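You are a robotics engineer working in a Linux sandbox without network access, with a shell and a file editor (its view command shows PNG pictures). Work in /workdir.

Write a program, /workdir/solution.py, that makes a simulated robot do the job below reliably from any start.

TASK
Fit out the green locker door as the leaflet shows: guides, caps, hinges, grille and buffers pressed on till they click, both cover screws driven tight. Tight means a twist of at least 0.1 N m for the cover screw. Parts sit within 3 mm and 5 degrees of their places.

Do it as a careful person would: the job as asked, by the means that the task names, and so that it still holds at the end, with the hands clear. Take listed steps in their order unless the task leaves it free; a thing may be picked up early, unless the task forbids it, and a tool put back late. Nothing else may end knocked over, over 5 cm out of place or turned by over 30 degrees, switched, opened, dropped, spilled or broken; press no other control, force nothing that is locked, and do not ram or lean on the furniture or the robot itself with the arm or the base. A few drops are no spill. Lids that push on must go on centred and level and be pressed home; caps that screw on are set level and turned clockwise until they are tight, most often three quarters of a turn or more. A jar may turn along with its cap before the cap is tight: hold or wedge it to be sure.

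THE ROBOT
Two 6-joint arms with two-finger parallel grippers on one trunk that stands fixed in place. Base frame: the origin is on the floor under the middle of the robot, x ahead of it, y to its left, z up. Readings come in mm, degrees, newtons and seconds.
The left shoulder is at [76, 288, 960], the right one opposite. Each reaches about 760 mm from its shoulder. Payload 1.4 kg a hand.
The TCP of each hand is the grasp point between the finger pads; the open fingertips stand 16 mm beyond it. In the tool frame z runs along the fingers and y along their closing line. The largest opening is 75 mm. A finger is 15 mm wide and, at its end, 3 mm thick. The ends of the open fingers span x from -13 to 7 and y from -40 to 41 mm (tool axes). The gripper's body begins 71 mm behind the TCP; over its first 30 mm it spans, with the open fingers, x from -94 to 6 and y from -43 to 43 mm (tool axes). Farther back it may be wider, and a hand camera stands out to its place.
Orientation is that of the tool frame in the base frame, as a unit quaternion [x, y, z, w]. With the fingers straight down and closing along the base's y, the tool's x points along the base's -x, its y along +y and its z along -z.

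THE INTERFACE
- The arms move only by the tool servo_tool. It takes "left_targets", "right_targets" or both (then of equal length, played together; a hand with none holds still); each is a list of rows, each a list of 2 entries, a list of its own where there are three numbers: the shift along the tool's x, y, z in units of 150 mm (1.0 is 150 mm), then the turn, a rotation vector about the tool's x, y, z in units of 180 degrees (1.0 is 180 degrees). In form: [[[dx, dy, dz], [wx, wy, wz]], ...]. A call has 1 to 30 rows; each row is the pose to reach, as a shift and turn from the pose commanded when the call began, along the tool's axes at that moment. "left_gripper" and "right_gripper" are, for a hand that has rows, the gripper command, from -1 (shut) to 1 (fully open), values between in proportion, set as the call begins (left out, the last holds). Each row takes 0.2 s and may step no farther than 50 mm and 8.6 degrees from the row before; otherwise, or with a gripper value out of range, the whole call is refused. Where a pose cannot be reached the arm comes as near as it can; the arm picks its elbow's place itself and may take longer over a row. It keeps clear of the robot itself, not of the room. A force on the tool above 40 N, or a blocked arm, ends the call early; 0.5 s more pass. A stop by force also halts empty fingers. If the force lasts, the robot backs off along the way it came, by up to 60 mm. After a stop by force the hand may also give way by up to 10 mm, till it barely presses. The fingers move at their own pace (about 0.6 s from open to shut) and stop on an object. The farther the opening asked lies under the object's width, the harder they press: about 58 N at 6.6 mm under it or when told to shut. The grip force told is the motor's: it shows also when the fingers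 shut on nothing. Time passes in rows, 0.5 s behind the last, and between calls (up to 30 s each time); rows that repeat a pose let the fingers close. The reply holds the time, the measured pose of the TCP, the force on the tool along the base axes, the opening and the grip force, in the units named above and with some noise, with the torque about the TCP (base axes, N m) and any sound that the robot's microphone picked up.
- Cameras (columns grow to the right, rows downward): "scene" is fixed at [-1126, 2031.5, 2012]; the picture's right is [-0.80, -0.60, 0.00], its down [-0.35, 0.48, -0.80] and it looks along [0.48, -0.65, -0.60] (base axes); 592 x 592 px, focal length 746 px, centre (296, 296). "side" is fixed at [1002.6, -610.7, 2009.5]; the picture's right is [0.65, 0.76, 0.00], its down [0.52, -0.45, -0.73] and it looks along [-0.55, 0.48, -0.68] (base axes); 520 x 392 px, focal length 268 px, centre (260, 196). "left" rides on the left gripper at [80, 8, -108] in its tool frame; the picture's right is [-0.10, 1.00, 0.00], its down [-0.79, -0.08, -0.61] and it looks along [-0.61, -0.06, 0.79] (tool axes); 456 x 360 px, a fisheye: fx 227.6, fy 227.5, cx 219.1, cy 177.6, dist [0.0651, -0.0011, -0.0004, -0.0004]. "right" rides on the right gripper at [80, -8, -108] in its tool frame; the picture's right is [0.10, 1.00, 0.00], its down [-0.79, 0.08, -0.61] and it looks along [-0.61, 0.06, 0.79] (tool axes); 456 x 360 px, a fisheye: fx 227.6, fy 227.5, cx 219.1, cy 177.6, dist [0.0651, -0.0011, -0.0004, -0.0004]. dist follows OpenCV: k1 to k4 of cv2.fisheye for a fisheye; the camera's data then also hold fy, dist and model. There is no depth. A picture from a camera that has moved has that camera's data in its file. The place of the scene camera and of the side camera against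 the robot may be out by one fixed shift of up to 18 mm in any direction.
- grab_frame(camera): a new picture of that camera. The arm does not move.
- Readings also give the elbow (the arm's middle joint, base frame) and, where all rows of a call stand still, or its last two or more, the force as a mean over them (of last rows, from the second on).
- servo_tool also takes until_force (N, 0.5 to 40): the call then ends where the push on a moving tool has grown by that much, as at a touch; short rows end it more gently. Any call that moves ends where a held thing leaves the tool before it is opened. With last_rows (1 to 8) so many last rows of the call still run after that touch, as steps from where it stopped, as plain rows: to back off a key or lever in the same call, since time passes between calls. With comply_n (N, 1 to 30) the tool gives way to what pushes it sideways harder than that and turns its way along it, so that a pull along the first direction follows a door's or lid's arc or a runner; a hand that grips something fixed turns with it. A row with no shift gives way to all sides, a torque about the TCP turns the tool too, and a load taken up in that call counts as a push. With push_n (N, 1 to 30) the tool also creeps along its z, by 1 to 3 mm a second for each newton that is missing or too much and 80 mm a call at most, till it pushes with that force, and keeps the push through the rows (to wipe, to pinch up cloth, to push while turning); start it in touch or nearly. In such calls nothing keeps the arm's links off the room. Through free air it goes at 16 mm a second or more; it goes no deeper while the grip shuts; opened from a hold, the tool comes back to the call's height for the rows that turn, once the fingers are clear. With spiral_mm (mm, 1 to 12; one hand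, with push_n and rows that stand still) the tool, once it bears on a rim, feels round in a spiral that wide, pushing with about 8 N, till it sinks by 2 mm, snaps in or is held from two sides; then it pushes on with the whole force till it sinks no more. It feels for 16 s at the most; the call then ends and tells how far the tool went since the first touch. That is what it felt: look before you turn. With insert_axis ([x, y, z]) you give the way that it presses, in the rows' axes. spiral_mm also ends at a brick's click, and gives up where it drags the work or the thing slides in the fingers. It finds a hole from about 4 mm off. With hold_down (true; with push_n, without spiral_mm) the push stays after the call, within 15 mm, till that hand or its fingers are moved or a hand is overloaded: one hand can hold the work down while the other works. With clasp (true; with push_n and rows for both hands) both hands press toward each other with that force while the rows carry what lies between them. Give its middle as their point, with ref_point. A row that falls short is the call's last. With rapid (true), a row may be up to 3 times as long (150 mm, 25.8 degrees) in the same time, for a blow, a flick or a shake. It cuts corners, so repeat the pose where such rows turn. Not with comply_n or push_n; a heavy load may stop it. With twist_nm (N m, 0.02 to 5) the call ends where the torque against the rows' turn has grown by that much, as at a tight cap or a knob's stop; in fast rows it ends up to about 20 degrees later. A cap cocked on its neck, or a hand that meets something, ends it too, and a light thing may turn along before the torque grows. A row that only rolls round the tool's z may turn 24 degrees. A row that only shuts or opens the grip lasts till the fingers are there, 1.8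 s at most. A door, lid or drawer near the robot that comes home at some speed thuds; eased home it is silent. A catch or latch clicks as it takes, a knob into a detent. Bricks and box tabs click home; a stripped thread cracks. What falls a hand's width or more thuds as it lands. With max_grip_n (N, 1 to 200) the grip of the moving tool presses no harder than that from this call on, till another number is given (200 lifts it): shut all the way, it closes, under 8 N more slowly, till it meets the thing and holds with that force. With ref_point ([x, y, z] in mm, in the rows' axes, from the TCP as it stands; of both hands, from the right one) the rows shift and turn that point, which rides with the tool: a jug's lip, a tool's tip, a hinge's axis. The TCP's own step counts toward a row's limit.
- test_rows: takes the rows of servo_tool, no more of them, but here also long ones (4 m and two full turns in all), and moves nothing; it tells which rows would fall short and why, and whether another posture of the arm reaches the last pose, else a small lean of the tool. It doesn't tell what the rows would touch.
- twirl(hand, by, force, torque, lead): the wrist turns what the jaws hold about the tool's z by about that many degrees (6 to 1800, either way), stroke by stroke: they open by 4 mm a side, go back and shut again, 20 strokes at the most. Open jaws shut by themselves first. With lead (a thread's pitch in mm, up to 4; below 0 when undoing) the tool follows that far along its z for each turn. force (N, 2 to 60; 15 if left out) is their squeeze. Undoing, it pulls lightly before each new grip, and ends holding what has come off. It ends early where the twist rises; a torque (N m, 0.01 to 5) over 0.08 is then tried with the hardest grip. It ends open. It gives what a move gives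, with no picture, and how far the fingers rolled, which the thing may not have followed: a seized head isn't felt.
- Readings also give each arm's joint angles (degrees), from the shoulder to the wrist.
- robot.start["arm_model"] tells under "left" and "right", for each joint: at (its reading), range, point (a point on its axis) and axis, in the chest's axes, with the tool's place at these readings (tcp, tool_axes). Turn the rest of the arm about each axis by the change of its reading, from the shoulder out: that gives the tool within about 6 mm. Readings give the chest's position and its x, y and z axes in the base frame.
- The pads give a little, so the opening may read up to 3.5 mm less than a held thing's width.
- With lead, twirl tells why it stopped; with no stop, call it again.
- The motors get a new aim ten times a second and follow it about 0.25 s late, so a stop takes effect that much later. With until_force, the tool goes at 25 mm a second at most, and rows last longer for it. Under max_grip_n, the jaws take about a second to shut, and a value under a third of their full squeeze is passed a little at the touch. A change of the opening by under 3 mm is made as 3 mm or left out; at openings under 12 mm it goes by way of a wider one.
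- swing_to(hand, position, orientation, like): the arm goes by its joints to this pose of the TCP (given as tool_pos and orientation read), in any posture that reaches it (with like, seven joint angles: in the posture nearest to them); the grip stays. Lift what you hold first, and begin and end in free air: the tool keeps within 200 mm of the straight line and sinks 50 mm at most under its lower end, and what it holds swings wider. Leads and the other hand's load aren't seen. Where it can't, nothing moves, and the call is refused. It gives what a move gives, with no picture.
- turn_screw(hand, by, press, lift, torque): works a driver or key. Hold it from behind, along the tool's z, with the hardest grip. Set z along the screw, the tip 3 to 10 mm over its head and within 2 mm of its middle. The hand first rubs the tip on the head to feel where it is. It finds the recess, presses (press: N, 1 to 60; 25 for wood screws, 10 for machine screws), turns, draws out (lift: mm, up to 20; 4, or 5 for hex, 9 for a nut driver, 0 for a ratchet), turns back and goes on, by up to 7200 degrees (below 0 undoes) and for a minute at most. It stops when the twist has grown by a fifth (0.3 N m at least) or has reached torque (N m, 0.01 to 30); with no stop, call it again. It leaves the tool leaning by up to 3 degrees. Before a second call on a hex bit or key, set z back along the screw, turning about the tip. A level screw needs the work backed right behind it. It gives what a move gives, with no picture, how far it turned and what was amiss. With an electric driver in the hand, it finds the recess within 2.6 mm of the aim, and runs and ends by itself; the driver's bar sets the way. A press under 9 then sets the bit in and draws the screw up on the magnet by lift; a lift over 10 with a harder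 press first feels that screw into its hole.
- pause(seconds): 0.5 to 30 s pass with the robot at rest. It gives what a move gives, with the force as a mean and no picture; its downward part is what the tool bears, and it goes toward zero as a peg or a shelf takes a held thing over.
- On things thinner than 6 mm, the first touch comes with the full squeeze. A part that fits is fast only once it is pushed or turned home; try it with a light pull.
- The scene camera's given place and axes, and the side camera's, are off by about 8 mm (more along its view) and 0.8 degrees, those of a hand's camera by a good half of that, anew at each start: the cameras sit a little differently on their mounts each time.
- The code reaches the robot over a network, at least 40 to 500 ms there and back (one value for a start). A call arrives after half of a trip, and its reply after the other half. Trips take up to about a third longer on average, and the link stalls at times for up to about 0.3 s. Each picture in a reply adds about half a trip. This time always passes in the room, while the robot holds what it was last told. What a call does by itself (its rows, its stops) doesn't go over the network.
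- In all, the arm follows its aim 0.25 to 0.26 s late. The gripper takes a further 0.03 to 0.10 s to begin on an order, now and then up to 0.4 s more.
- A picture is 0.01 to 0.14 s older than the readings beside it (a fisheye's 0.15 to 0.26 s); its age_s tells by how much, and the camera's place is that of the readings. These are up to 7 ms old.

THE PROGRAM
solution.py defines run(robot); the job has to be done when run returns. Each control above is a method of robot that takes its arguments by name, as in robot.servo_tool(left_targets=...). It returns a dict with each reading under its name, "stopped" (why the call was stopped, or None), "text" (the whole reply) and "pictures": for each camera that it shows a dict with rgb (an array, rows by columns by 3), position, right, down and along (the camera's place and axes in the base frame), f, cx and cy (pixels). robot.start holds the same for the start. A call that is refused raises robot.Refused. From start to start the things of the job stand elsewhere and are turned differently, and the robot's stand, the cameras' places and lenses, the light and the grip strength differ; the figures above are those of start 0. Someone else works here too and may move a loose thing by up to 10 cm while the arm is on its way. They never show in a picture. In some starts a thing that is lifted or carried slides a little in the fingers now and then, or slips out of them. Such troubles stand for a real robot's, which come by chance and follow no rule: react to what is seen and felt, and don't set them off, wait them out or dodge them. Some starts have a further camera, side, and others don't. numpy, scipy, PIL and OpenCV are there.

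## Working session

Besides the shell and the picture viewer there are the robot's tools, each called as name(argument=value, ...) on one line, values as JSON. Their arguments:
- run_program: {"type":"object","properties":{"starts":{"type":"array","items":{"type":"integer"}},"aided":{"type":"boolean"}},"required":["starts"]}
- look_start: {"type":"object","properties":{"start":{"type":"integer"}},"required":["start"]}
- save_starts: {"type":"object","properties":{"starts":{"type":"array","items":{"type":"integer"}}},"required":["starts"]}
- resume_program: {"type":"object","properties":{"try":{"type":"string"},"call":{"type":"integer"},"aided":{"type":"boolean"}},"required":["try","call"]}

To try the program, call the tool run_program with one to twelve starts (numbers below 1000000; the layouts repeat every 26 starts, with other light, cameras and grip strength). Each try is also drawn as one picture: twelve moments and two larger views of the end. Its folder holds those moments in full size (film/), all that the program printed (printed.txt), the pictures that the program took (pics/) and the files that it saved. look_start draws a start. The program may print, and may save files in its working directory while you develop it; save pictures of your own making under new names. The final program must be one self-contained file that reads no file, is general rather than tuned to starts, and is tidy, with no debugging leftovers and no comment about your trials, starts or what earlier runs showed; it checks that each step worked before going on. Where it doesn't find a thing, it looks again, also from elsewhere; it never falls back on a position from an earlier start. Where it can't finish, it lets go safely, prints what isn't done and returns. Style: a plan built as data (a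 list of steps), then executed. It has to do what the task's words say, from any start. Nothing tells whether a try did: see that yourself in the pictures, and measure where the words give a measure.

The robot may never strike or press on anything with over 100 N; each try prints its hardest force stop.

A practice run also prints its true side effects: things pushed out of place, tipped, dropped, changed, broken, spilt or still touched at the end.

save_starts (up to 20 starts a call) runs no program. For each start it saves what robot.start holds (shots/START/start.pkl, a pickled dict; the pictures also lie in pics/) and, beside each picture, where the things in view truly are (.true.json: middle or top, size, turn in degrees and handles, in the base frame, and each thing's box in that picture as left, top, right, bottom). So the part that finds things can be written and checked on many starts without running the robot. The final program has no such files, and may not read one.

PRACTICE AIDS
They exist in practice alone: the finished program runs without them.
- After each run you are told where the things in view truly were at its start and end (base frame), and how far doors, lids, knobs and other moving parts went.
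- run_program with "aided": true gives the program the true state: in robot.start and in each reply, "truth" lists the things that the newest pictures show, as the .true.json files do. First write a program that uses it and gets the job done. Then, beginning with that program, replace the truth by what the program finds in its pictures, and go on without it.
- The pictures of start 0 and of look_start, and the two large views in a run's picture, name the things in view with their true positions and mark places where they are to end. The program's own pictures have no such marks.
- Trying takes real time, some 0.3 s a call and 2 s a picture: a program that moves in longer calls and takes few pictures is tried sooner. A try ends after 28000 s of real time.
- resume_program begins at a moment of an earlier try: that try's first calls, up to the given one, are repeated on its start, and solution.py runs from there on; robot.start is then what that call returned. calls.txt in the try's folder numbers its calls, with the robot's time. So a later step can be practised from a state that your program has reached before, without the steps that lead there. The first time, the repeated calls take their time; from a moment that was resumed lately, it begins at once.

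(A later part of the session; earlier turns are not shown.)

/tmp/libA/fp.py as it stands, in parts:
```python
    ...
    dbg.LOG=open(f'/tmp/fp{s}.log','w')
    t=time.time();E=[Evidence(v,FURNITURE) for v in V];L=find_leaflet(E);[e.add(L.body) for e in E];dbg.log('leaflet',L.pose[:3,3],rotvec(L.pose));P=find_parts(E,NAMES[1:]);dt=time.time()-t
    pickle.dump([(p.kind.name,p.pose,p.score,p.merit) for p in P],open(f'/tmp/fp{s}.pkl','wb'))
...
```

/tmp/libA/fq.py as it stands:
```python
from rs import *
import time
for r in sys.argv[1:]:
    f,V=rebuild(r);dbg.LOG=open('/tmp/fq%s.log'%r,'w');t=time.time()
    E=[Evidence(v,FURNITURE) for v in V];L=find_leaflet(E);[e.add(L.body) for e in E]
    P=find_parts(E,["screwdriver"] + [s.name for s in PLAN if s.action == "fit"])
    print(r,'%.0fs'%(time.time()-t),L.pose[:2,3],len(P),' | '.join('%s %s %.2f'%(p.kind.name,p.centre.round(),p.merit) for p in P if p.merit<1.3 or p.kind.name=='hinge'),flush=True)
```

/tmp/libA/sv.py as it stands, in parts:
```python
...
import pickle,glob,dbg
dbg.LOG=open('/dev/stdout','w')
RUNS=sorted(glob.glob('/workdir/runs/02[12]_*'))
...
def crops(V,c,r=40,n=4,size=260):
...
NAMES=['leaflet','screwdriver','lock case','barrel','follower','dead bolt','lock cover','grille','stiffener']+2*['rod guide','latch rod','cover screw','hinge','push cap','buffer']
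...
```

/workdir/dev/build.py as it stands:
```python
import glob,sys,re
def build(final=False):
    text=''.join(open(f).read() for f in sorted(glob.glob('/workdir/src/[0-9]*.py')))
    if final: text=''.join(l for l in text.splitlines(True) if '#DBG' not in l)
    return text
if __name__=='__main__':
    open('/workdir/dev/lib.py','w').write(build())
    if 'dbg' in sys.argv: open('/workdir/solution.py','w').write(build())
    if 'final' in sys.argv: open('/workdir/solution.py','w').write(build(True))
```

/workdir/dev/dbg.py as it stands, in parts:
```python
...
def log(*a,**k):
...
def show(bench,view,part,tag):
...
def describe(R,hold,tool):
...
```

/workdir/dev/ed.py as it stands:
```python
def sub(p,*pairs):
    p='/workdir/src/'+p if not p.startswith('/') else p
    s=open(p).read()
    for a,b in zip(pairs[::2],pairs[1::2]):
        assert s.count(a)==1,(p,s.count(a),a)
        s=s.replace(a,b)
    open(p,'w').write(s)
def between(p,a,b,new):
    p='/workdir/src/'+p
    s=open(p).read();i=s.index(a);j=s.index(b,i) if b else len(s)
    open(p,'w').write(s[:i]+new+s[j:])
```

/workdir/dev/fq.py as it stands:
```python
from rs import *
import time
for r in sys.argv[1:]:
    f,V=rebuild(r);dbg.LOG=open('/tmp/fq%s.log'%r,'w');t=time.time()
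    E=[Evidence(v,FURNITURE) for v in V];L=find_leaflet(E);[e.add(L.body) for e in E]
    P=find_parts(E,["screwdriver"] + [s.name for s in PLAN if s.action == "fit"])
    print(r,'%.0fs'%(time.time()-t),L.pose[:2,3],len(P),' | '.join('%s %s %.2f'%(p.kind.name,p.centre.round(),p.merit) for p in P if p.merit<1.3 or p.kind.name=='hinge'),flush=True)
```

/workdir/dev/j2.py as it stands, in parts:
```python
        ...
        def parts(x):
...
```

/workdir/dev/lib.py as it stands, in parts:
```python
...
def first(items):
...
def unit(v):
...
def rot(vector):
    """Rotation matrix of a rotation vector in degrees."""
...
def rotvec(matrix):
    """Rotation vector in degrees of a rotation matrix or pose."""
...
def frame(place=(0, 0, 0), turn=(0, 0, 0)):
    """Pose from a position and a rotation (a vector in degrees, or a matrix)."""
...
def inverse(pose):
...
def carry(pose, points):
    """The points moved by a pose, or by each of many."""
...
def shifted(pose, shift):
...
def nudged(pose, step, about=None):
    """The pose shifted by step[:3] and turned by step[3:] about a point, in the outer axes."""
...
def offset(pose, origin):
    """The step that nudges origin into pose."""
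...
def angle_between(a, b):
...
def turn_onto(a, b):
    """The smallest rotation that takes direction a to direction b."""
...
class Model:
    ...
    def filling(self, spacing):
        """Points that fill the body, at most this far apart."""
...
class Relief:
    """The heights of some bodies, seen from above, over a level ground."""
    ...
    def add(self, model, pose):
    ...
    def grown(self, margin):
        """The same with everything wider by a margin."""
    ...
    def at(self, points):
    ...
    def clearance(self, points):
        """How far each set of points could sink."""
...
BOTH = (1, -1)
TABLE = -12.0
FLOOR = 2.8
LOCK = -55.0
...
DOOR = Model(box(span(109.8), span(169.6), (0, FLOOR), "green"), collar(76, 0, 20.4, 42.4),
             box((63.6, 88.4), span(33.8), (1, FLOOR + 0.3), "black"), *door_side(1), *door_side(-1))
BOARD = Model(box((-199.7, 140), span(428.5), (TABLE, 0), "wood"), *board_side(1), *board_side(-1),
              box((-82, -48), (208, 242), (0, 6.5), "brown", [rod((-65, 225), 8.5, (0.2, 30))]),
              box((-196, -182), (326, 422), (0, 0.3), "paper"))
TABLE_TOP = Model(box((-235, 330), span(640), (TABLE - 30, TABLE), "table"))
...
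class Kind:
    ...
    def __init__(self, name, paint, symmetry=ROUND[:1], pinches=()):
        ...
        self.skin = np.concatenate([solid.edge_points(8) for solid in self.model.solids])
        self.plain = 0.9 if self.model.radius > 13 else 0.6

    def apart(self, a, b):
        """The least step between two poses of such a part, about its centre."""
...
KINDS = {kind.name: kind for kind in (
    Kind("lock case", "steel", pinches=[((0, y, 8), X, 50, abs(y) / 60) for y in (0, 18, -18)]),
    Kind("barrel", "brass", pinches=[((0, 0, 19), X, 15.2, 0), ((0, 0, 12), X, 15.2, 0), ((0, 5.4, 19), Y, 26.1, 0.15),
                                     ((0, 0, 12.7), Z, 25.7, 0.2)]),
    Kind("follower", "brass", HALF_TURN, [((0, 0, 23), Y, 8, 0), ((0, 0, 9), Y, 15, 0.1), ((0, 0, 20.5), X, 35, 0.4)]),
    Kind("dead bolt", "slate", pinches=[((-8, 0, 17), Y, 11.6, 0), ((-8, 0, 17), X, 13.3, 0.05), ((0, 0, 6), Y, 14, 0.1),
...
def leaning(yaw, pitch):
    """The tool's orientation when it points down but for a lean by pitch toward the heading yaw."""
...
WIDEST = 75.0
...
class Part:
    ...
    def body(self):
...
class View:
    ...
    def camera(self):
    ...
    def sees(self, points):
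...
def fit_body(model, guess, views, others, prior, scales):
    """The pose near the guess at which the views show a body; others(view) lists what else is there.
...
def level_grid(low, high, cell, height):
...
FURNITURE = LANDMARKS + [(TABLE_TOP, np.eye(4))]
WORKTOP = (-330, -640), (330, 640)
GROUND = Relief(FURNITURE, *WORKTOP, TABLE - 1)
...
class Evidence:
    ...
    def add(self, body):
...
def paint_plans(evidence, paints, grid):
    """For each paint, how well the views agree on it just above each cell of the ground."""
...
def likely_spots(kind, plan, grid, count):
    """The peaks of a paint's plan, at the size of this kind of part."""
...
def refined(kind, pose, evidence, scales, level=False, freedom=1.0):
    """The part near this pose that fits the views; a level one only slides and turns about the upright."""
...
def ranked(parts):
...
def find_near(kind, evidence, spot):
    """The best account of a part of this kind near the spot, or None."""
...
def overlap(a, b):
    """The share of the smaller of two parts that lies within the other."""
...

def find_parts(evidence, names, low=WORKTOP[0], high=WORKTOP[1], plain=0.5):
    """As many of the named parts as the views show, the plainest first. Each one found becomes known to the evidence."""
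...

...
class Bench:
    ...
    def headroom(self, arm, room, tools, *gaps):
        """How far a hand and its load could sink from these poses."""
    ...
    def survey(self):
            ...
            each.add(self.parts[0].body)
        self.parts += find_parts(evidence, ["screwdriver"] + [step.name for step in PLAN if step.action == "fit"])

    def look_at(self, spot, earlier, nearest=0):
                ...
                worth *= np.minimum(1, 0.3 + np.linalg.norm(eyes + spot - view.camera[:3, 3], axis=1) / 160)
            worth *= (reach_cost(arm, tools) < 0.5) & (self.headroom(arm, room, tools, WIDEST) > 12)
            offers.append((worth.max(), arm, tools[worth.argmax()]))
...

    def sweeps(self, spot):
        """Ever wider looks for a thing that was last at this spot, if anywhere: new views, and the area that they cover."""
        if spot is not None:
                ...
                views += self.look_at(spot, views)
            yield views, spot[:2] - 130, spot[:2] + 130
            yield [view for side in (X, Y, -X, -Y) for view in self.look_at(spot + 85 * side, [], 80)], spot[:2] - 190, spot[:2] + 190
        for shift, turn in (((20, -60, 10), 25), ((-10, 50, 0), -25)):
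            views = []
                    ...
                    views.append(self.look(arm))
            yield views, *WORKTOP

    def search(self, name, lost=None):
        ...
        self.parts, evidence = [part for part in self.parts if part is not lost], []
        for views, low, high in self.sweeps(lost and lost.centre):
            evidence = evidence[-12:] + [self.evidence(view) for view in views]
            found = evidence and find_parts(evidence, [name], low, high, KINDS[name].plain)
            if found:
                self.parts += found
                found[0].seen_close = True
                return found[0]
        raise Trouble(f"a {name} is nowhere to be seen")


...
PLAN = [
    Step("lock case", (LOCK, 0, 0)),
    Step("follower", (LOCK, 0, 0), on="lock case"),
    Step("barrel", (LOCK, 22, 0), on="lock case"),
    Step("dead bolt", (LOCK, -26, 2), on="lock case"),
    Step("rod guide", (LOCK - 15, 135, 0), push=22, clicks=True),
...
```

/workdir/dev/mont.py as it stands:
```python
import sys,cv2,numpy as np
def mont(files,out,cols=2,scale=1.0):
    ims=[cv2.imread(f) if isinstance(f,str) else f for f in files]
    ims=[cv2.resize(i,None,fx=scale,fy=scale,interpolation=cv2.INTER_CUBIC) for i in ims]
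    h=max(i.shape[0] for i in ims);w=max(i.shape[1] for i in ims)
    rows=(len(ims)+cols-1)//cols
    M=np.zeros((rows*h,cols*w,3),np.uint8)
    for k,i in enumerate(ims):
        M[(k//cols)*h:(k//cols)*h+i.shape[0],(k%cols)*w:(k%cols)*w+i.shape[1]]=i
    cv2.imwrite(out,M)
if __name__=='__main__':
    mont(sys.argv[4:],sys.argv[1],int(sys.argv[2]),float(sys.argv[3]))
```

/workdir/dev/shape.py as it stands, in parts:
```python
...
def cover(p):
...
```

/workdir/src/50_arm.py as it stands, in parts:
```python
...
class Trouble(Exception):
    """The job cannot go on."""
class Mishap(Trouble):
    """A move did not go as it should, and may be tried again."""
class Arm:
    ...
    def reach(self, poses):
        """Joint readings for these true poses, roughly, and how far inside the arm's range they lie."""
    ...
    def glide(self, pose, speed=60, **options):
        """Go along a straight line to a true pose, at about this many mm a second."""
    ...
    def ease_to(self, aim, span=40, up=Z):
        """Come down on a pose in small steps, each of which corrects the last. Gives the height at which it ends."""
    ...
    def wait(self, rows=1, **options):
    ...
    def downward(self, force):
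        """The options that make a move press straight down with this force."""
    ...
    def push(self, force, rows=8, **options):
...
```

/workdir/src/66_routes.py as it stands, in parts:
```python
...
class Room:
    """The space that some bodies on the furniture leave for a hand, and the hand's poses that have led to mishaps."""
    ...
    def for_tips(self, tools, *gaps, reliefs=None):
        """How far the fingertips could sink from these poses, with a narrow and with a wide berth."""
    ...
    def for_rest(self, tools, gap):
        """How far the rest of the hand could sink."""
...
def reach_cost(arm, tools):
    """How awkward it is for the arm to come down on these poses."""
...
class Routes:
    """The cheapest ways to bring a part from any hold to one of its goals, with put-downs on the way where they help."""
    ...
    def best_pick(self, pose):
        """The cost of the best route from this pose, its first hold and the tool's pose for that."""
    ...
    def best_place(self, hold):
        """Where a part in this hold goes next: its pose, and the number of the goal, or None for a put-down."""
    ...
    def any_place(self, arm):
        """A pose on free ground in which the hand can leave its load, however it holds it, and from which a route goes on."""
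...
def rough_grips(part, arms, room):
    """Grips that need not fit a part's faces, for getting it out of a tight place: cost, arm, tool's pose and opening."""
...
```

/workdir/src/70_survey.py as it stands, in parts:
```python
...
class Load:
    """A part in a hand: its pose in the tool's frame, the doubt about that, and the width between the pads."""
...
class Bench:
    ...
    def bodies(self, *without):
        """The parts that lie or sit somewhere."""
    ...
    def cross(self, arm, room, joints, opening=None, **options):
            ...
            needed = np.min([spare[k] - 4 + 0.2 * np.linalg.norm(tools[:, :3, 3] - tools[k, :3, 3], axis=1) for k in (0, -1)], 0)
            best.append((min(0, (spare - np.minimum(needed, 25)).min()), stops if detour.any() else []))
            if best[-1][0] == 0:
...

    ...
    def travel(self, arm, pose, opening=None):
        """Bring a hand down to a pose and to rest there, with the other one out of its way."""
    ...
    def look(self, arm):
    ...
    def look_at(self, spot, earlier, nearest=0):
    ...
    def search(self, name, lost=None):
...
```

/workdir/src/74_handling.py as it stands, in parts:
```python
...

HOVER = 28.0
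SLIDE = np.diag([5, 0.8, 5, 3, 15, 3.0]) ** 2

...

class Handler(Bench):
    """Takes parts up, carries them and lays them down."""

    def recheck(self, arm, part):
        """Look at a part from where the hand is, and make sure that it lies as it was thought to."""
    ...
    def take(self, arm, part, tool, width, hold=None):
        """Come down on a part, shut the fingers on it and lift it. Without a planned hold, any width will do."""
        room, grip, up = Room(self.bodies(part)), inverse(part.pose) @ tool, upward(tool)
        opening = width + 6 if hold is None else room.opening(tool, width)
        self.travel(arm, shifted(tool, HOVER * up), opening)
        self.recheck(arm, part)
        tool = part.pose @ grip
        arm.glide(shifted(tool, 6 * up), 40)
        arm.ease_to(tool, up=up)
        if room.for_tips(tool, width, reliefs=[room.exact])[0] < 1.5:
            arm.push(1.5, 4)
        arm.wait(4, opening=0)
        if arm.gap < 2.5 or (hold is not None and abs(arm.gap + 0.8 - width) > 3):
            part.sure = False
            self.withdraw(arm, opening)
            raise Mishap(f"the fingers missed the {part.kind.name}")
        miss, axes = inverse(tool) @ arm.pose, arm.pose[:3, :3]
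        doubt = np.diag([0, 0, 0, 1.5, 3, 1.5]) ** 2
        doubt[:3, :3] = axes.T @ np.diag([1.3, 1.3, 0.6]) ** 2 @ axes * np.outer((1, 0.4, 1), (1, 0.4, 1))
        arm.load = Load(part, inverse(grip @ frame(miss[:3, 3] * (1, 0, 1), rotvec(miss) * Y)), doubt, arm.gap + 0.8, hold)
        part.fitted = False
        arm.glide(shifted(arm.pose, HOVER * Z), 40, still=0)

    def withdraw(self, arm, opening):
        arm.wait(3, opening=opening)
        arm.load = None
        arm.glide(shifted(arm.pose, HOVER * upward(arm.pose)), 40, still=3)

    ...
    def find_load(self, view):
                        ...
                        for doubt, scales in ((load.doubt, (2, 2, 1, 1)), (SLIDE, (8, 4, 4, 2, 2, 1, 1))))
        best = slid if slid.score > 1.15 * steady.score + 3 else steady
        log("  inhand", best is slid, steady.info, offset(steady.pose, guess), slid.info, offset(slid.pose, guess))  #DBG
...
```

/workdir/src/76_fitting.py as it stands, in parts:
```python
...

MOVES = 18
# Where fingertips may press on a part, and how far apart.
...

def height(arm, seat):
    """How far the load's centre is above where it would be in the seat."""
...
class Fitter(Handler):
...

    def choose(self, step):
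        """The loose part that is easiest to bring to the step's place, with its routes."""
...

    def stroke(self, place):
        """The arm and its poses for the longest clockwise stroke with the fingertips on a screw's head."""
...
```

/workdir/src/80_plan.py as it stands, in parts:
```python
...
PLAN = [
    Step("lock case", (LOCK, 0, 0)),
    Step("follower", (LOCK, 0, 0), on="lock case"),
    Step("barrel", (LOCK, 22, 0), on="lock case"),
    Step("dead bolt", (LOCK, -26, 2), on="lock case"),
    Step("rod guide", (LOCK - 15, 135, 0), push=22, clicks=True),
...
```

```bash
cd /workdir; cat > /tmp/e2.py <<'E'
from ed import sub, between
sub('74_handling.py',
'''HOVER = 28.0
''','''HOVER = 28.0
''',
'''    def recheck(self, arm, part):''','''    def vantage(self, arm, room, part, tool):
        """A pose over the tool's from which the camera has a clear view of a part, and not too flat a one."""
        heights = HOVER + np.array([0, 15, 35, 60])
        poses = np.array([shifted(tool, height * upward(tool)) for height in heights])
        points = carry(part.pose, part.kind.skin[::4])[:, None]
        rays = (poses @ arm.mount)[:, None, None, :3, 3] - points
        clear = (room.exact.clearance(points + rays * np.linspace(0.02, 1, 50)[:, None]) > -1).mean(1)
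        steep = np.minimum(unit(rays)[..., 2].mean((1, 2)) / 0.4, 1)
        return poses[np.argmax(clear * steep - heights / 300 - (arm.reach(poses)[1] < 0.5))]

    def recheck(self, arm, part):''')
between('74_handling.py','''        room, grip, up = Room(self.bodies(part))''','''    def withdraw(''',
'''        room, grip, up = Room(self.bodies(part)), inverse(part.pose) @ tool, upward(tool)
        opening, self.attempt = width + 6 if hold is None else room.opening(tool, width), tool
        self.travel(arm, self.vantage(arm, room, part, tool), opening)
        self.recheck(arm, part)
        tool = part.pose @ grip
        arm.glide(shifted(tool, 7 * up), 40)
        if arm.ease_to(tool, up=up) > 3:
            raise Mishap(f"the hand touched something above the {part.kind.name}")
        if arm.force[2] > TOUCH or room.for_tips(tool, width, reliefs=[room.exact])[0] < 1.5:
            arm.push(1.5, 4)
        part.sure = False
        arm.wait(4, opening=0)
        if arm.gap < 2.5:
            self.withdraw(arm, opening)
            raise Mishap(f"the fingers missed the {part.kind.name}")
        miss, axes = inverse(tool) @ arm.pose, arm.pose[:3, :3]
        doubt = np.diag([0, 0, 0, 1.5, 3, 1.5]) ** 2
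        doubt[:3, :3] = axes.T @ np.diag([1.3, 1.3, 0.6]) ** 2 @ axes * np.outer((1, 0.4, 1), (1, 0.4, 1))
        arm.load = Load(part, inverse(grip @ frame(miss[:3, 3] * (1, 0, 1), rotvec(miss) * Y)), doubt, arm.gap + 0.8, hold)
        if hold is None or abs(arm.load.width - width) > 2:
            arm.load.pose, arm.load.doubt, arm.load.hold = squeezed(part.kind, arm.load.pose, arm.load.width), 6 * doubt, None
        part.sure, part.fitted, self.attempt = True, False, None
        arm.glide(shifted(arm.pose, HOVER * Z), 40, still=0)

''')
sub('74_handling.py',
'''class Handler(Bench):
    """Takes parts up, carries them and lays them down."""
''','''def squeezed(kind, pose, width):
    """The pose of a part in the tool's frame once the pads, this far apart, have squared it."""
    lines = [(angle_between(line, Y), line, carry(pose @ turn, centre))
             for centre, axis, across, _ in kind.pinches if abs(across - width) < 2
             for turn in kind.symmetry for line in np.outer(BOTH, (pose @ turn)[:3, :3] @ axis)]
    angle, line, centre = min(lines, key=first, default=(90, None, None))
    return nudged(pose, np.r_[0, -centre[1], 0, rotvec(turn_onto(line, Y))], centre) if angle < 50 else pose


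class Handler(Bench):
    """Takes parts up, carries them and lays them down."""

    attempt = None
''',
'''        best = slid if slid.score > 1.15 * steady.score + 3 else steady''',
'''        best = slid if slid.score > 1.15 * steady.score + 3 or (slid.score > steady.score and slid.sharpness > steady.sharpness + 0.4) else steady''')
between('76_fitting.py','MOVES = 18','def height(',
'''MOVES = 30
# Where fingertips may press on a part, and how far apart.
PRESS_POINTS = {"grille": ((0, 0, 16.2), 26), "hinge": ((-2, 0, 2.5), 0), "stiffener": ((0, 0, 15.7), 14)}
COVER_TOP = FLOOR + 33.6
TWIST = 0.17
# The tries at a seat: how the aim is shifted along the camera's line of sight, and whether the hand then feels around.
PECKS = [(0, False), (0, False), (1, True), (-1, False), (0, True)]


''')
between('76_fitting.py','    def choose(','    def stroke(',
'''    def routes(self, step, part, shunned=()):
        return Routes(part.kind, step.goals(), self.arms, Room(self.bodies(part), shunned))

    def choose(self, step):
        """The loose part that is easiest to bring to the step's place, with its routes."""
        loose = [part for part in self.parts if part.kind.name == step.name and not part.fitted] or [self.search(step.name)]
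        return min(((part, self.routes(step, part)) for part in loose), key=lambda offer: offer[1].best_pick(offer[0].pose)[0])

    def fit(self, step):
        """Bring a part to its place with as many moves as that takes, and see that it sits there."""
        part, routes = self.choose(step)
        shunned, presses = [], 0
        for _ in range(MOVES):
            holder, self.attempt = next((arm for arm in self.arms if arm.load), None), None
            try:
                if holder:
                    self.deliver(holder, step, routes)
                elif not part.sure:
                    part = self.search(step.name, part)
                elif step.name in PRESS_POINTS and within(part.kind.apart(part.pose, step.seat), 14, 20) and presses < 3:
                    presses += 1
                    self.press(part, step, presses > 1)
                else:
                    presses = 0
                    self.fetch(part, routes)
            except Mishap as mishap:
                log("  MISHAP", mishap)  #DBG
                self.back_off()
                if self.attempt is not None:
                    shunned.append(self.attempt)
                    routes = self.routes(step, part, shunned)
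            if part.fitted:
                return
        raise Trouble(f"the {step.name} does not go home")

    def fetch(self, part, routes):
        """Take a part in the hold that its best route starts with, or else in any way that gets it out."""
        cost, hold, tool = routes.best_pick(part.pose)
        log(" fetch %.1f" % cost, part.centre, describe(routes, hold, tool))  #DBG
        if np.isfinite(cost):
            arm, grip = divmod(hold, len(routes.grips.poses))
            part.pose = tool @ inverse(routes.grips.poses[grip])
            return self.take(self.arms[arm], part, tool, routes.grips.widths[grip], hold)
        grips = rough_grips(part, self.arms, routes.room)
        log(" rough", [round(each[0], 1) for each in grips[:3]])  #DBG
        if not grips:
            raise Trouble(f"no hand can take the {part.kind.name}")
        _, arm, tool, gap = grips[0]
        self.take(arm, part, tool, gap - 6)

    def deliver(self, arm, step, routes):
        """Bring the load to its place, or lay it down where it can be taken in a better way."""
        pose, goal = (None, None) if arm.load.hold is None else routes.best_place(arm.load.hold)
        log(" deliver", goal, None if pose is None else pose[:3, 3])  #DBG
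        if goal is None:
            self.lay_down(arm, routes.room, routes.any_place(arm) if pose is None else pose)
        else:
            self.insert(arm, step, routes.room, pose, goal > 0)

    def insert(self, arm, step, room, seat, leans):
        """Lower the load into its seat, aiming anew while it stands on the rim, and let go. A leaning one is only set down."""
        part, load, aim = arm.load.part, arm.load, seat
        rim = part.kind.filling[:, 2].min() - room.tight.clearance(carry(seat, part.kind.filling))
        arm.clicked = False
        for tries, (peck, feeling) in enumerate(PECKS):
            view = self.hover(arm, room, aim, rim + (7 if tries else 10))
            if step.on:
                aim = self.seat_on(step.on, view, seat)
            ray, self.attempt = unit(view.camera[:3, 3] - aim[:3, 3]), aim @ inverse(load.pose)
            shift = (rim - 0.7) * Z + peck * unit(ray * (1, 1, 0)) * 0.6 / max(ray[2], 0.35)
            arm.ease_to(shifted(self.attempt, shift), np.clip(part.kind.model.radius, 25, 120))
            arm.push(min(step.push, 5), 10)
            if not leans:
                self.press_home(arm, step, aim, rim, feeling)
            arm.push(1, 4)
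            if leans or arm.clicked or height(arm, aim) < (max(3, rim - 4) if step.name in PRESS_POINTS else 3):
                self.release(arm)
                return self.inspect(arm, part, step)
            self.feel_rim(arm, aim, rim)
        load.hold, part.seen_close = None, False
        raise Mishap(f"the {step.name} did not find its seat")

    def press_home(self, arm, step, seat, rim, feeling):
        """Push on a load that is not yet home, and feel around for the seat if that is wanted."""
        def short():
            return not arm.clicked and (step.clicks or height(arm, seat) > 1.5)

        def entered():
            return height(arm, seat) < rim - 3 or (step.clicks and rim < 6)

        if short() and feeling and not entered():
            arm.push(8, 10, spiral_mm=8)
        if short() and entered():
            arm.push(max(step.push, 9))
            if short() and feeling:
                arm.push(max(step.push, 8), 10, spiral_mm=4)
            if short() and step.clicks and step.name not in PRESS_POINTS and height(arm, seat) < 2:
                arm.push(30)

    def feel_rim(self, arm, seat, rim):
        """A load that stands on the rim tells how low it hangs, which a picture along the camera's ray does not."""
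        view = self.look(arm)
        pose, rise = arm.pose @ arm.load.pose, rim - height(arm, seat)
        if abs(rise) < 2.5:
            ray = unit(view.camera[:3, 3] - carry(pose, arm.load.part.kind.centre))
            arm.load.pose = inverse(arm.pose) @ shifted(pose, 0.8 * rise * ray)

    def seat_on(self, name, view, seat):
        """A seat on a part that can turn in its own, moved to where this view shows that part."""
        host, load = next(part for part in self.parts if part.kind.name == name), view.arm.load
        others = FURNITURE + self.bodies(host) + [(load.part.kind.model, view.pose @ load.pose)]
        pose = fit_body(host.kind.model, host.pose, [view], lambda _: others, np.array([0.3, 0.3, 0.05, 0.05, 0.05, 5]), (2, 2, 1, 1))
        log("  host", offset(pose, host.seat))  #DBG
        return shifted(seat, (carry(pose @ inverse(host.seat), seat[:3, 3]) - seat[:3, 3]) * (1, 1, 0))

    def inspect(self, arm, part, step):
        """Look at a part that has been let go at its place, and note whether it sits there."""
        kind, views = part.kind, [self.look(arm)]
        seat = min((step.seat @ turn for turn in kind.symmetry), key=lambda pose: np.linalg.norm(offset(pose, part.pose)[3:]))
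        for _ in range(3):
            evidence = [self.evidence(view, part) for view in views]
            home = refined(kind, seat, evidence, (2, 1, 1), False, 0.12)
            free = ranked(refined(kind, pose, evidence, (4, 2, 2, 1, 1), False, 0.6) for pose in (shifted(seat, 4 * Z), part.pose))[0]
            miss = kind.apart(home.pose, seat)
            sits = home.sharpness > 0.3 and within(miss, 2, 3.5) and (free.score < 1.15 * home.score + 3 or within(kind.apart(free.pose, seat), 2, 3.5))
            sits = sits or (arm.clicked and home.sharpness > 0.5)
            log("  inspect", sits, arm.clicked, home.info, miss, free.info, kind.apart(free.pose, seat))  #DBG
            show(self, views[-1], home if sits else free, "ok" if sits else "bad")  #DBG
            if sits or len(views) > 2:
                break
            views += self.look_at(carry(seat, kind.centre), views)
        part.pose, part.seat, part.level = nudged(seat, miss * (1, 1, 0, 0, 0, 1)) if sits else free.pose, seat, False
        part.sure, part.fitted = sits or free.sharpness > 0.5, sits and (arm.clicked or not step.clicks)

    def fingertips_on(self, part):
        """The arm and the pose in which its fingertips best press on a part."""
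        point, opening = PRESS_POINTS[part.kind.name]
        room, spot = Room(self.bodies()), carry(part.pose, point)
        leans = np.array(list(itertools.product(range(-90, 91, 10), range(0, 54, 4), (0, -12, 12, -24, 24) if opening == 0 else (0,))))
        turns = [rot(heading * Z) @ rot(roll * X) @ leaning(0, pitch) for heading, pitch, roll in leans]
        tools = np.array([frame(spot - turn @ (6.3 * (turn[2, 0] < -0.01), 0, 16.7), turn) for turn in turns])
        clear = (room.for_tips(tools, opening, reliefs=[room.close])[0] > -3) & (room.for_rest(tools, opening) > 5)
        costs = np.array([reach_cost(arm, tools) for arm in self.arms]) + np.abs(leans) @ (1 / 300, 1 / 100, 1 / 80)
        hand, best = np.unravel_index(np.where(clear, costs, np.inf).argmin(), costs.shape)
        if not clear[best] or np.isinf(costs[hand, best]):
            raise Mishap(f"no fingertip reaches the {part.kind.name}")
        return self.arms[hand], tools[best]

    def press(self, part, step, feeling):
        """Slide a part that lies on its seat into line with the fingertips, and press it home."""
        arm, tool = self.fingertips_on(part)
        grip = inverse(part.pose) @ tool
        self.travel(arm, shifted(tool, HOVER * Z), PRESS_POINTS[step.name][1])
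        part.pose = refined(part.kind, part.pose, [self.evidence(self.look(arm), part)], (2, 1, 1), False, 0.15).pose
        arm.glide(shifted(part.pose @ grip, 9 * Z), 40)
        arm.ease_to(shifted(part.pose @ grip, 3 * Z))
        arm.clicked, miss = False, part.kind.apart(step.seat, part.pose)
        log("  press", miss)  #DBG
        arm.push(4)
        if not within(miss * (1, 1, 0, 0, 0, 1), 0.8, 1.2):
            arm.glide(nudged(arm.pose, miss * (1.2, 1.2, 0, 0, 0, 1), part.centre), 5, **arm.downward(5))
        if feeling and not arm.clicked:
            arm.push(8, 10, spiral_mm=3)
        for force in (step.push, 30) if step.clicks else (step.push,):
            if not arm.clicked:
                arm.push(force)
        arm.push(1, 5)
        arm.glide(shifted(arm.pose, HOVER * Z), 40, still=3)
        self.inspect(arm, part, step)

''')
sub('80_plan.py',
'''(LOCK, 0, 0), on="lock case"),''','''(LOCK, 0, 0)),''',
'''(LOCK, 22, 0), on="lock case"),''','''(LOCK, 22, 0)),''',
'''(LOCK, -26, 2), on="lock case"),''','''(LOCK, -26, 2)),''')
sub('70_survey.py','np.minimum(needed, 25)','np.minimum(needed, 30)')
E
PYTHONPATH=$PYTHONPATH:/workdir/dev python /tmp/e2.py; cd dev; python build.py; cat /tmp/fa.txt /tmp/fb.txt | cut -c1-420
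```

```text
48 | 88s | missing | [] | loose | ['push cap', 'screwdriver'] | minmerit 1.09
```

```bash
sleep 420; cat /tmp/fa.txt /tmp/fb.txt | cut -c1-520
```

```text

27 | 88s | missing | [] | loose | ['screwdriver'] | minmerit 0.96
48 | 88s | missing | [] | loose | ['push cap', 'screwdriver'] | minmerit 1.09
33 | 77s | missing | [] | loose | ['screwdriver'] | minmerit 1.08
46 | 72s | missing | [] | loose | ['push cap', 'screwdriver'] | minmerit 1.00
36 | 65s | missing | [] | loose | [] | minmerit 0.91
45 | 85s | missing | [] | loose | ['screwdriver'] | minmerit 0.80
41 | 106s | missing | [] | loose | [] | minmerit 0.90
```

```bash
cd /tmp; for r in 15 12 9 4; do echo == $r; grep -c rough fq025_start$r.log; grep '^found' fq025_start$r.log | grep -E 'hinge|screw|rod \[' | sed 's/  */ /g' | tr '\n' ';'; grep -c ^found fq025_start$r.log; done; for r in 26 27 48 33 46 36 45 41; do echo $r; grep -E '^found cover screw' fp$r.log | sed 's/  */ /g' | tr '\n' ';'; done; tr -d '\0' < fa.txt | cut -c1-300
```

```text
== 15
57
found hinge [ -12. -245. 12.] 324/1.26/1.43 True;found latch rod [ 4. 344. 14.] 431/1.39/1.92 True;found latch rod [ 3. 394. 14.] 443/1.53/2.11 True;found screwdriver [ -44. -402. 13.] 240/0.68/0.98 True;found hinge [ 160. -359. -1.] 78/0.13/1.41 True;found cover screw [-152. -153. 5.] 32/0.77/0.81 True;found cover screw [ 3. -321. 5.] 33/-0.09/1.22 True;20
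== 12
49
found hinge [ -81. -224. 12.] 478/1.57/1.61 True;found hinge [ 14. -233. 12.] 356/1.52/1.68 True;found latch rod [ 4. 344. 15.] 409/1.55/1.97 True;found latch rod [ 3. 394. 14.] 447/1.64/1.97 True;found screwdriver [ -48. -402. 18.] 241/0.62/1.06 False;found cover screw [-216. -4. -8.] 26/0.13/1.02 True;found cover screw [-214. -236. -8.] 18/0.13/0.67 True;20
== 9
43
found hinge [ -41. -204. 12.] 420/1.54/1.73 True;found hinge [ 39. -335. 12.] 295/1.00/1.88 True;found latch rod [ 5. 344. 14.] 312/1.38/1.79 True;found latch rod [ 16. 394. 15.] 410/1.22/1.80 True;found screwdriver [ -47. -402. 18.] 280/0.68/1.13 False;found cover screw [ 16. -276. 4.] 39/0.66/1.25 True;found cover screw [-169. -266. 5.] 38/0.77/1.03 True;20
== 4
35
found hinge [ -75. -245. 12.] 498/1.54/1.75 True;found hinge [ -12. -237. 12.] 292/1.16/1.93 True;found latch rod [ 3. 394. 14.] 468/1.45/2.16 True;found latch rod [ 4. 344. 15.] 396/1.51/2.10 True;found screwdriver [ -47. -402. 17.] 274/0.66/1.21 False;found cover screw [-182. -240. 4.] 40/0.59/1.41 True;found cover screw [-214. -259. -7.] 25/0.13/1.04 True;20
26
found cover screw [-147. -192. 5.] 38/0.29/1.02 True;found cover screw [-119. -219. 4.] 30/0.23/0.86 True;27
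found cover screw [ 84. -393. 4.] 30/0.64/0.97 True;found cover screw [-170. -183. 5.] 35/0.46/0.96 True;48
found cover screw [-133. -243. 5.] 52/0.86/1.38 True;found cover screw [-224. -326. -7.] 26/0.32/1.09 True;33
found cover screw [ -75. -195. 5.] 41/0.44/1.23 True;found cover screw [-162. -403. 5.] 19/0.80/1.08 True;46
found cover screw [-148. -255. 4.] 45/0.57/1.38 True;found cover screw [-210. -245. -7.] 30/0.21/1.02 True;36
found cover screw [-227. -314. -8.] 28/0.34/1.25 True;found cover screw [-119. -286. 4.] 35/0.79/0.91 True;45
found cover screw [-142. -187. 5.] 40/0.47/1.22 True;found cover screw [-207. -200. -7.] 24/0.34/0.80 True;41
found cover screw [-182. -193. 4.] 42/0.48/1.10 True;found cover screw [ 3. -322. 4.] 36/0.15/1.18 True;26 | 64s | missing | [] | loose | [] | minmerit 0.86
27 | 88s | missing | [] | loose | ['screwdriver'] | minmerit 0.96
```

```bash
cd /workdir; cat > /tmp/e3.py <<'E'
from ed import sub, between
between('64_finding.py','def find_parts(',None,
'''def find_parts(evidence, names, closer, low=WORKTOP[0], high=WORKTOP[1], plain=0.9):
    """Yields as many of the named parts as the views show, the plainest first. Each one becomes known to the evidence.

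    closer(spot) gives more evidence on a doubtful find."""
    found, tried, names, grid = [], [], list(names), level_grid(low, high, 3, 0)
    taken = Relief([body for body in evidence[0].bodies if body[0] not in (DOOR, BOARD, TABLE_TOP)], *WORKTOP, -np.inf, 3)

    def account(kind, spot):
        for other, place, part in tried:
            if other is kind and np.linalg.norm(place - spot) < 8:
                return part
        tried.append([kind, spot, find_near(kind, evidence, spot)])
        return tried[-1][2]

    def believed(part):
        if part.merit > 1.25 or not part.kind.tumbles:
            return part
        more = closer(part.centre)
        evidence.extend(more)
        better = find_near(part.kind, evidence, part.centre * (1, 1, 0)) if more else part
        for entry in tried:
            entry[2] = better if entry[2] is part else entry[2]
        return better if better and better.merit > plain else None

    for count, least in ((2, 1.4), (5, 1.25), (6, 0.9), (10, 0.5)):
        plans = paint_plans(evidence, sorted({KINDS[name].paint for name in names}), grid) if names else {}
        for kind in sorted((KINDS[name] for name in names), key=lambda kind: -kind.bulk):
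            if count < 6 and kind.model.radius < 13 and len(names) > names.count(kind.name):
                continue
            free = (GROUND.at(grid) >= TABLE) & np.isinf(taken.grown(3).at(grid))
            offers = []
            for spot in likely_spots(kind, plans[kind.paint] * free, grid, count):
                part = account(kind, spot)
                if part and part.merit > least and all(overlap(part, other) < 0.15 for other in found):
                    offers.append(part)
                    if part.merit > 1.4:
                        break
            part = next(filter(None, map(believed, sorted(offers, key=lambda part: -part.merit)[:3])), None)
            if part:
                found.append(part)
                names.remove(kind.name)
                tried = [each for each in tried if np.linalg.norm((each[1] - part.centre)[:2]) > kind.model.radius + 20]
                log("found", kind.name, part.centre.round(), part.info, part.level)  #DBG
                taken.add(*part.body)
                for each in evidence:
                    each.add(part.body)
                yield part
''')
sub('25_kinds.py','''        self.plain = 0.9 if self.model.radius > 13 else 0.6
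''','')
sub('70_survey.py',
'''        self.parts += find_parts(evidence, ["screwdriver"] + [step.name for step in PLAN if step.action == "fit"])
''','''        self.find(evidence, ["screwdriver"] + [step.name for step in PLAN if step.action == "fit"])

    def find(self, evidence, names, *area, **options):
        """Add the named parts that the evidence shows to the known ones, with a close look at the doubtful ones."""
        looked, found = [], []

        def closer(spot):
            views = [each.view for each in evidence
                     if np.linalg.norm(each.view.camera[:3, 3] - spot) < 190 and each.view.sees(spot[None])[0]]
            known = len(views)
            if all(np.linalg.norm(spot - other) > 25 for other in looked):
                looked.append(spot)
                for _ in range(2 - known):
                    views += self.look_at(spot, views)
            return [self.evidence(view) for view in views[known:]]

        for part in find_parts(evidence, names, closer, *area, **options):
            self.parts.append(part)
            found.append(part)
        return found
''',
'''(self.headroom(arm, room, tools, WIDEST) > 12)''','''(self.headroom(arm, room, tools, WIDEST) > 20)''',
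'''        """Ever wider looks for a thing that was last at this spot, if anywhere: new views, and the area that they cover."""''',
'''        """Ever wider looks for a thing that was last at this spot, if anywhere: new views, the area that they cover,
        and how plainly the thing has to show."""''',
'''spot[:2] - 130, spot[:2] + 130''','''spot[:2] - 130, spot[:2] + 130, 0.9''',
'''spot[:2] - 190, spot[:2] + 190''','''spot[:2] - 190, spot[:2] + 190, 0.85''',
'''        for shift, turn in (((20, -60, 10), 25), ((-10, 50, 0), -25)):''','''        for shift, turn, plain in (((20, -60, -15), 25, 0.8), ((-10, 50, -15), -25, 0.6)):''',
'''            yield views, *WORKTOP''','''            yield views, *WORKTOP, plain''',
'''        for views, low, high in self.sweeps(lost and lost.centre):
            evidence = evidence[-12:] + [self.evidence(view) for view in views]
            found = evidence and find_parts(evidence, [name], low, high, KINDS[name].plain)
            if found:
                self.parts += found
                found[0].seen_close = True
                return found[0]
''','''        for views, low, high, plain in self.sweeps(lost and lost.centre):
            evidence = evidence[-12:] + [self.evidence(view) for view in views]
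            for part in evidence and self.find(evidence, [name], low, high, plain=plain):
                part.seen_close = True
                return part
''')
sub('/workdir/dev/fp.py','P=find_parts(E,NAMES[1:])','P=list(find_parts(E,NAMES[1:],lambda s:[],plain=.5))')
sub('/workdir/dev/fq.py','''P=find_parts(E,["screwdriver"] + [s.name for s in PLAN if s.action == "fit"])''','''P=list(find_parts(E,["screwdriver"] + [s.name for s in PLAN if s.action == "fit"],lambda s:[],plain=.5))''')
sub('/workdir/dev/sv.py',"dbg.LOG=open('/dev/stdout','w')","import sys;dbg.LOG=sys.stdout")
E
PYTHONPATH=$PYTHONPATH:/workdir/dev python /tmp/e3.py; cd dev; python build.py; cat > p2.py <<'E'
from lib import *
import dbg,pickle,sys,glob
dbg.LOG=sys.stdout
for r in ('025_start4','025_start15'):
  f,k,n=pickle.load(open('/workdir/runs/%s/state16.pkl'%r,'rb'))
  for dx in (0,50):
    B=[a.base.copy() for a in f.arms]
    for a in f.arms: a.base=shifted(a.base,-dx*X)
    P=[Part(KINDS[s.name],s.seat) for s in PLAN[:11]];f.parts=P[:]
    for st in PLAN[13:17]:
        p=Part(KINDS[st.name],shifted(st.seat,2*Z));f.parts.append(p)
        try: a,T=f.fingertips_on(p);print(r,dx,st.name,st.place[1],a.hand,'z',T[:3,2].round(2).tolist(),'y2 %.2f margin %.1f'%(T[2,1],a.reach(T)[1]))
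        except Mishap as e: print(r,dx,st.name,st.place[1],e)
    for a,b in zip(f.arms,B): a.base=b
E
python p2.py; tr -d '\0' < /tmp/fa.txt | cut -c1-300; tail -2 /tmp/fb.txt
```

```text
025_start4 0 grille 0 right z [0.53, 0.0, -0.85] y2 0.00 margin 17.6
025_start4 0 hinge 108 left z [0.6, -0.35, -0.72] y2 0.00 margin 16.2
025_start4 0 hinge -108 right z [0.2, 0.04, -0.98] y2 0.21 margin 13.0
025_start4 0 stiffener 0 right z [0.34, 0.0, -0.94] y2 0.00 margin 17.3
025_start4 50 grille 0 right z [0.63, 0.11, -0.77] y2 0.00 margin 12.7
025_start4 50 hinge 108 right z [0.69, 0.15, -0.7] y2 0.21 margin 6.9
025_start4 50 hinge -108 right z [0.69, 0.0, -0.72] y2 0.00 margin 33.0
025_start4 50 stiffener 0 right z [0.53, 0.0, -0.85] y2 0.00 margin 19.5
025_start15 0 grille 0 right z [0.41, 0.0, -0.91] y2 0.00 margin 16.1
025_start15 0 hinge 108 left z [0.2, -0.07, -0.98] y2 -0.21 margin 15.7
025_start15 0 hinge -108 right z [0.0, 0.0, -1.0] y2 0.00 margin 14.4
025_start15 0 stiffener 0 right z [0.21, 0.0, -0.98] y2 0.00 margin 15.4
025_start15 50 grille 0 right z [0.59, 0.0, -0.81] y2 0.00 margin 18.6
025_start15 50 hinge 108 left z [0.35, -0.2, -0.91] y2 -0.41 margin 13.9
025_start15 50 hinge -108 right z [0.2, 0.04, -0.98] y2 0.21 margin 12.8
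025_start15 50 stiffener 0 right z [0.41, 0.0, -0.91] y2 0.00 margin 17.9
26 | 64s | missing | [] | loose | [] | minmerit 0.86
27 | 88s | missing | [] | loose | ['screwdriver'] | minmerit 0.96
45 | 85s | missing | [] | loose | ['screwdriver'] | minmerit 0.80
41 | 106s | missing | [] | loose | [] | minmerit 0.90
```

```bash
sleep 150; cd /workdir/dev; tr -d '\0' < /tmp/fa.txt | cut -c1-300; tail -2 /tmp/fb.txt; pgrep -f fp.py; export OMP_NUM_THREADS=1; (python pl.py 26 27 29 46 > /tmp/pa.txt 2>&1 &) ; python pl.py 45 48 47 33 > /tmp/pb.txt 2>&1; sleep 10; cat /tmp/pa.txt /tmp/pb.txt | awk '/^==|^legs|NO ROUTE|rough/||gsub(/\|/,"|")>=2||/goal[1-9]/' | cut -c1-230
```

```text
26 | 64s | missing | [] | loose | [] | minmerit 0.86
27 | 88s | missing | [] | loose | ['screwdriver'] | minmerit 0.96
29 | 84s | missing | [] | loose | ['cover screw'] | minmerit 0.95
47 | 108s | missing | [] | loose | [] | minmerit 0.98
38 | 79s | missing | [] | loose | ['follower', 'screwdriver'] | minmerit 0.82
63 | 106s | missing | [] | loose | ['screwdriver', 'dead bolt'] | minmerit 0.65 | dead bolt true [132. 276.  12.] tilt 0 got [ 140. -304.    3.] tilt 53 m0.81 | push cap true [ 139. -301.    9.] tilt 0 got [  89. -277.   10.] tilt 0 m1.86
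== 26 [ 540. -120.  770.]
grille      1.3 0s r p0 pad2 pitch-4 sl0>-4 goal3
push cap    inf 1s NO ROUTE seat0.1 at [195.  34.  -5.] | rough 1s 
legs 23
== 27 [528.  30. 760.]
rod guide   4.9 10s l p0 pad4 pitch0 sl0>0 @-143,356 | l p1 pad3 pitch-35 sl0>55 @-95,-264 | r p1 pad1 pitch0 sl0>0 goal0
grille      2.3 9s r p0 pad4 pitch50 sl0>49 goal4
hinge       inf 4s NO ROUTE seat0.2 at [-206. -211.   -0.] | rough 4s 0.4 p8 r0 gap62
push cap    inf 1s NO ROUTE seat0.4 at [165. -62.  -4.] | rough 1s 
legs 25
== 29 [540. -24. 760.]
rod guide   inf 3s NO ROUTE seat0.1 at [-11. 439.   3.] | rough 3s 0.5 p-9 r0 gap31
cover screw inf 3s NO ROUTE seat0.3 at [-100. -193.    4.] | rough 3s 0.5 p1 r0 gap24
grille      1.6 0s r p0 pad3 pitch-25 sl0>-24 goal3
legs 26
== 46 [522.  18. 770.]
barrel      inf 3s NO ROUTE seat0.2 at [-215.  267.   -5.] | rough 3s 0.9 p14 r0 gap32
== 45 [576. -60. 760.]
cover screw inf 2s NO ROUTE seat0.3 at [-207. -200.   -7.] | rough 2s 4.2 p-24 r-28 gap19
grille      2.0 0s r p0 pad2 pitch-10 sl0>-10 goal5
hinge       inf 7s NO ROUTE seat99.0 at [-194. -226.   12.] | rough 4s 0.4 p-33 r0 gap62
stiffener   0.6 0s r p0 pad1 pitch-29 sl0>-30 goal1
buffer      inf 2s NO ROUTE seat0.4 at [ 112. -192.    7.] | rough 2s 0.9 p44 r0 gap19
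legs 24
== 48 [ 534. -114.  750.]
rod guide   4.2 10s l p0 pad3 pitch10 sl0>10 @-146,348 | l p0 pad3 pitch-35 sl0>55 @-151,223 | r p1 pad1 pitch0 sl0>0 goal0
grille      1.1 0s r p0 pad2 pitch-10 sl0>-9 goal2
buffer      inf 2s NO ROUTE seat0.4 at [ 179. -215.   -5.] | rough 2s 0.7 p44 r0 gap28
legs 26
== 47 [ 534. -174.  780.]
dead bolt   inf 1s NO ROUTE seat0.2 at [148. 248.   5.] | rough 1s 0.9 p44 r0 gap44
rod guide   inf 3s NO ROUTE seat0.1 at [-98. 221.   8.] | rough 3s 0.5 p-10 r0 gap40
cover screw inf 6s NO ROUTE seat0.3 at [-211. -201.   -5.] | rough 3s 0.7 p8 r0 gap16
grille      2.8 9s r p0 pad1 pitch46 sl-8>55 @-144,240 | r p0 pad2 pitch0 sl0>0 goal2
legs 23
== 33 [528.  30. 760.]
rod guide   inf 4s NO ROUTE seat0.1 at [-211.  308.    2.] | rough 4s 0.5 p-28 r0 gap31
grille      2.2 9s r p0 pad4 pitch49 sl0>49 goal4
legs 22
```

```bash
cd /workdir/dev; grep -A1 -E 'rough dead' /tmp/fp63.log | cut -c1-150 | head -30; cat > f5.py <<'E'
from sv import *
from mont import mont
ims=[]
for s,c,r in eval(sys.argv[1]):
    A,V,T=load(str(s));ims+=crops(V,np.array(c,float),r,2,230)
    P=[Part(KINDS[n],p) for n,p,_,_ in pickle.load(open(f'/tmp/fp{s}.pkl','rb'))];p=min(P,key=lambda p:np.linalg.norm(p.centre-c));print(s,p.kind.name,p.centre,'axis',p.pose[:3,2].round(2).tolist(),[t for t in T if np.linalg.norm(t[1]-c)<15])
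mont(ims,'/workdir/v/a.png',4,1)
E
python f5.py "[(45,(-207,-200,-7),30),(47,(-211,-201,-5),30),(29,(-100,-193,4),30),(63,(132,276,10),50),(26,(195,34,-5),90),(27,(165,-62,-4),90)]"
```

```text
      rough dead bolt [69 -1  0] 0.47
      rough dead bolt [69 20  0] 0.49
      rough barrel [-216  194    0] 0.25
--
      rough dead bolt [ 69 -22   0] 0.52
      rough dead bolt [ 138 -301    0] 0.24
    dead bolt [ 136. -303.    3.] False 29/0.05/0.81 t53 29/0.05/0.81 t53 24/0.40/0.69 t129 20/-0.35/0.68 t126 19/-0.17/0.55 t130 18/-0.22/0.59 t51
      rough dead bolt [147 275   0] 0.26
    dead bolt [129. 276.   9.] True 82/0.78/1.38 t0 82/0.77/1.35 t1 35/-0.25/0.81 t3 35/0.46/0.70 t142 22/-0.20/0.51 t171 5/-0.37/0.20 t166
--
      rough dead bolt [-204 -337    0] 0.04
      rough cover screw [ 102 -364    0] 0.22
--
      rough dead bolt [  12 -433    0] 0.18
      rough dead bolt [48 -4  0] 0.41
      rough dead bolt [-204  230    0] 0.06
      rough dead bolt [126 272   0] 0.30
    dead bolt [129. 276.   9.] True 82/0.78/1.38 t0 82/0.77/1.35 t1 35/-0.25/0.81 t3 35/0.46/0.70 t142 22/-0.20/0.51 t171 5/-0.37/0.20 t166
45 cover screw [-207.  -199.8   -7.4] axis [-0.26, 0.95, 0.19] [('cover screw', array([-206., -203.,   -8.]), -177.0, 78)]
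47 cover screw [-211.3 -200.7   -5.5] axis [0.0, -0.0, -1.0] [('cover screw', array([-212., -201.,   -3.]), -55.0, 180)]
29 cover screw [-100.1 -192.8    4.4] axis [0.81, 0.56, 0.19] [('cover screw', array([-102., -194.,    4.]), -90.0, 78)]
63 push cap [120.  275.6   6.7] axis [-1.0, 0.04, -0.02] [('dead bolt', array([132., 276.,  12.]), -91.0, 0)]
26 push cap [194.9  33.5  -4.6] axis [-0.98, -0.19, -0.0] [('push cap', array([195.,  34.,  -4.]), 99.0, 89)]
27 push cap [164.5 -62.1  -4.4] axis [1.0, -0.05, -0.0] [('push cap', array([165., -63.,  -4.]), -87.0, 88)]
```

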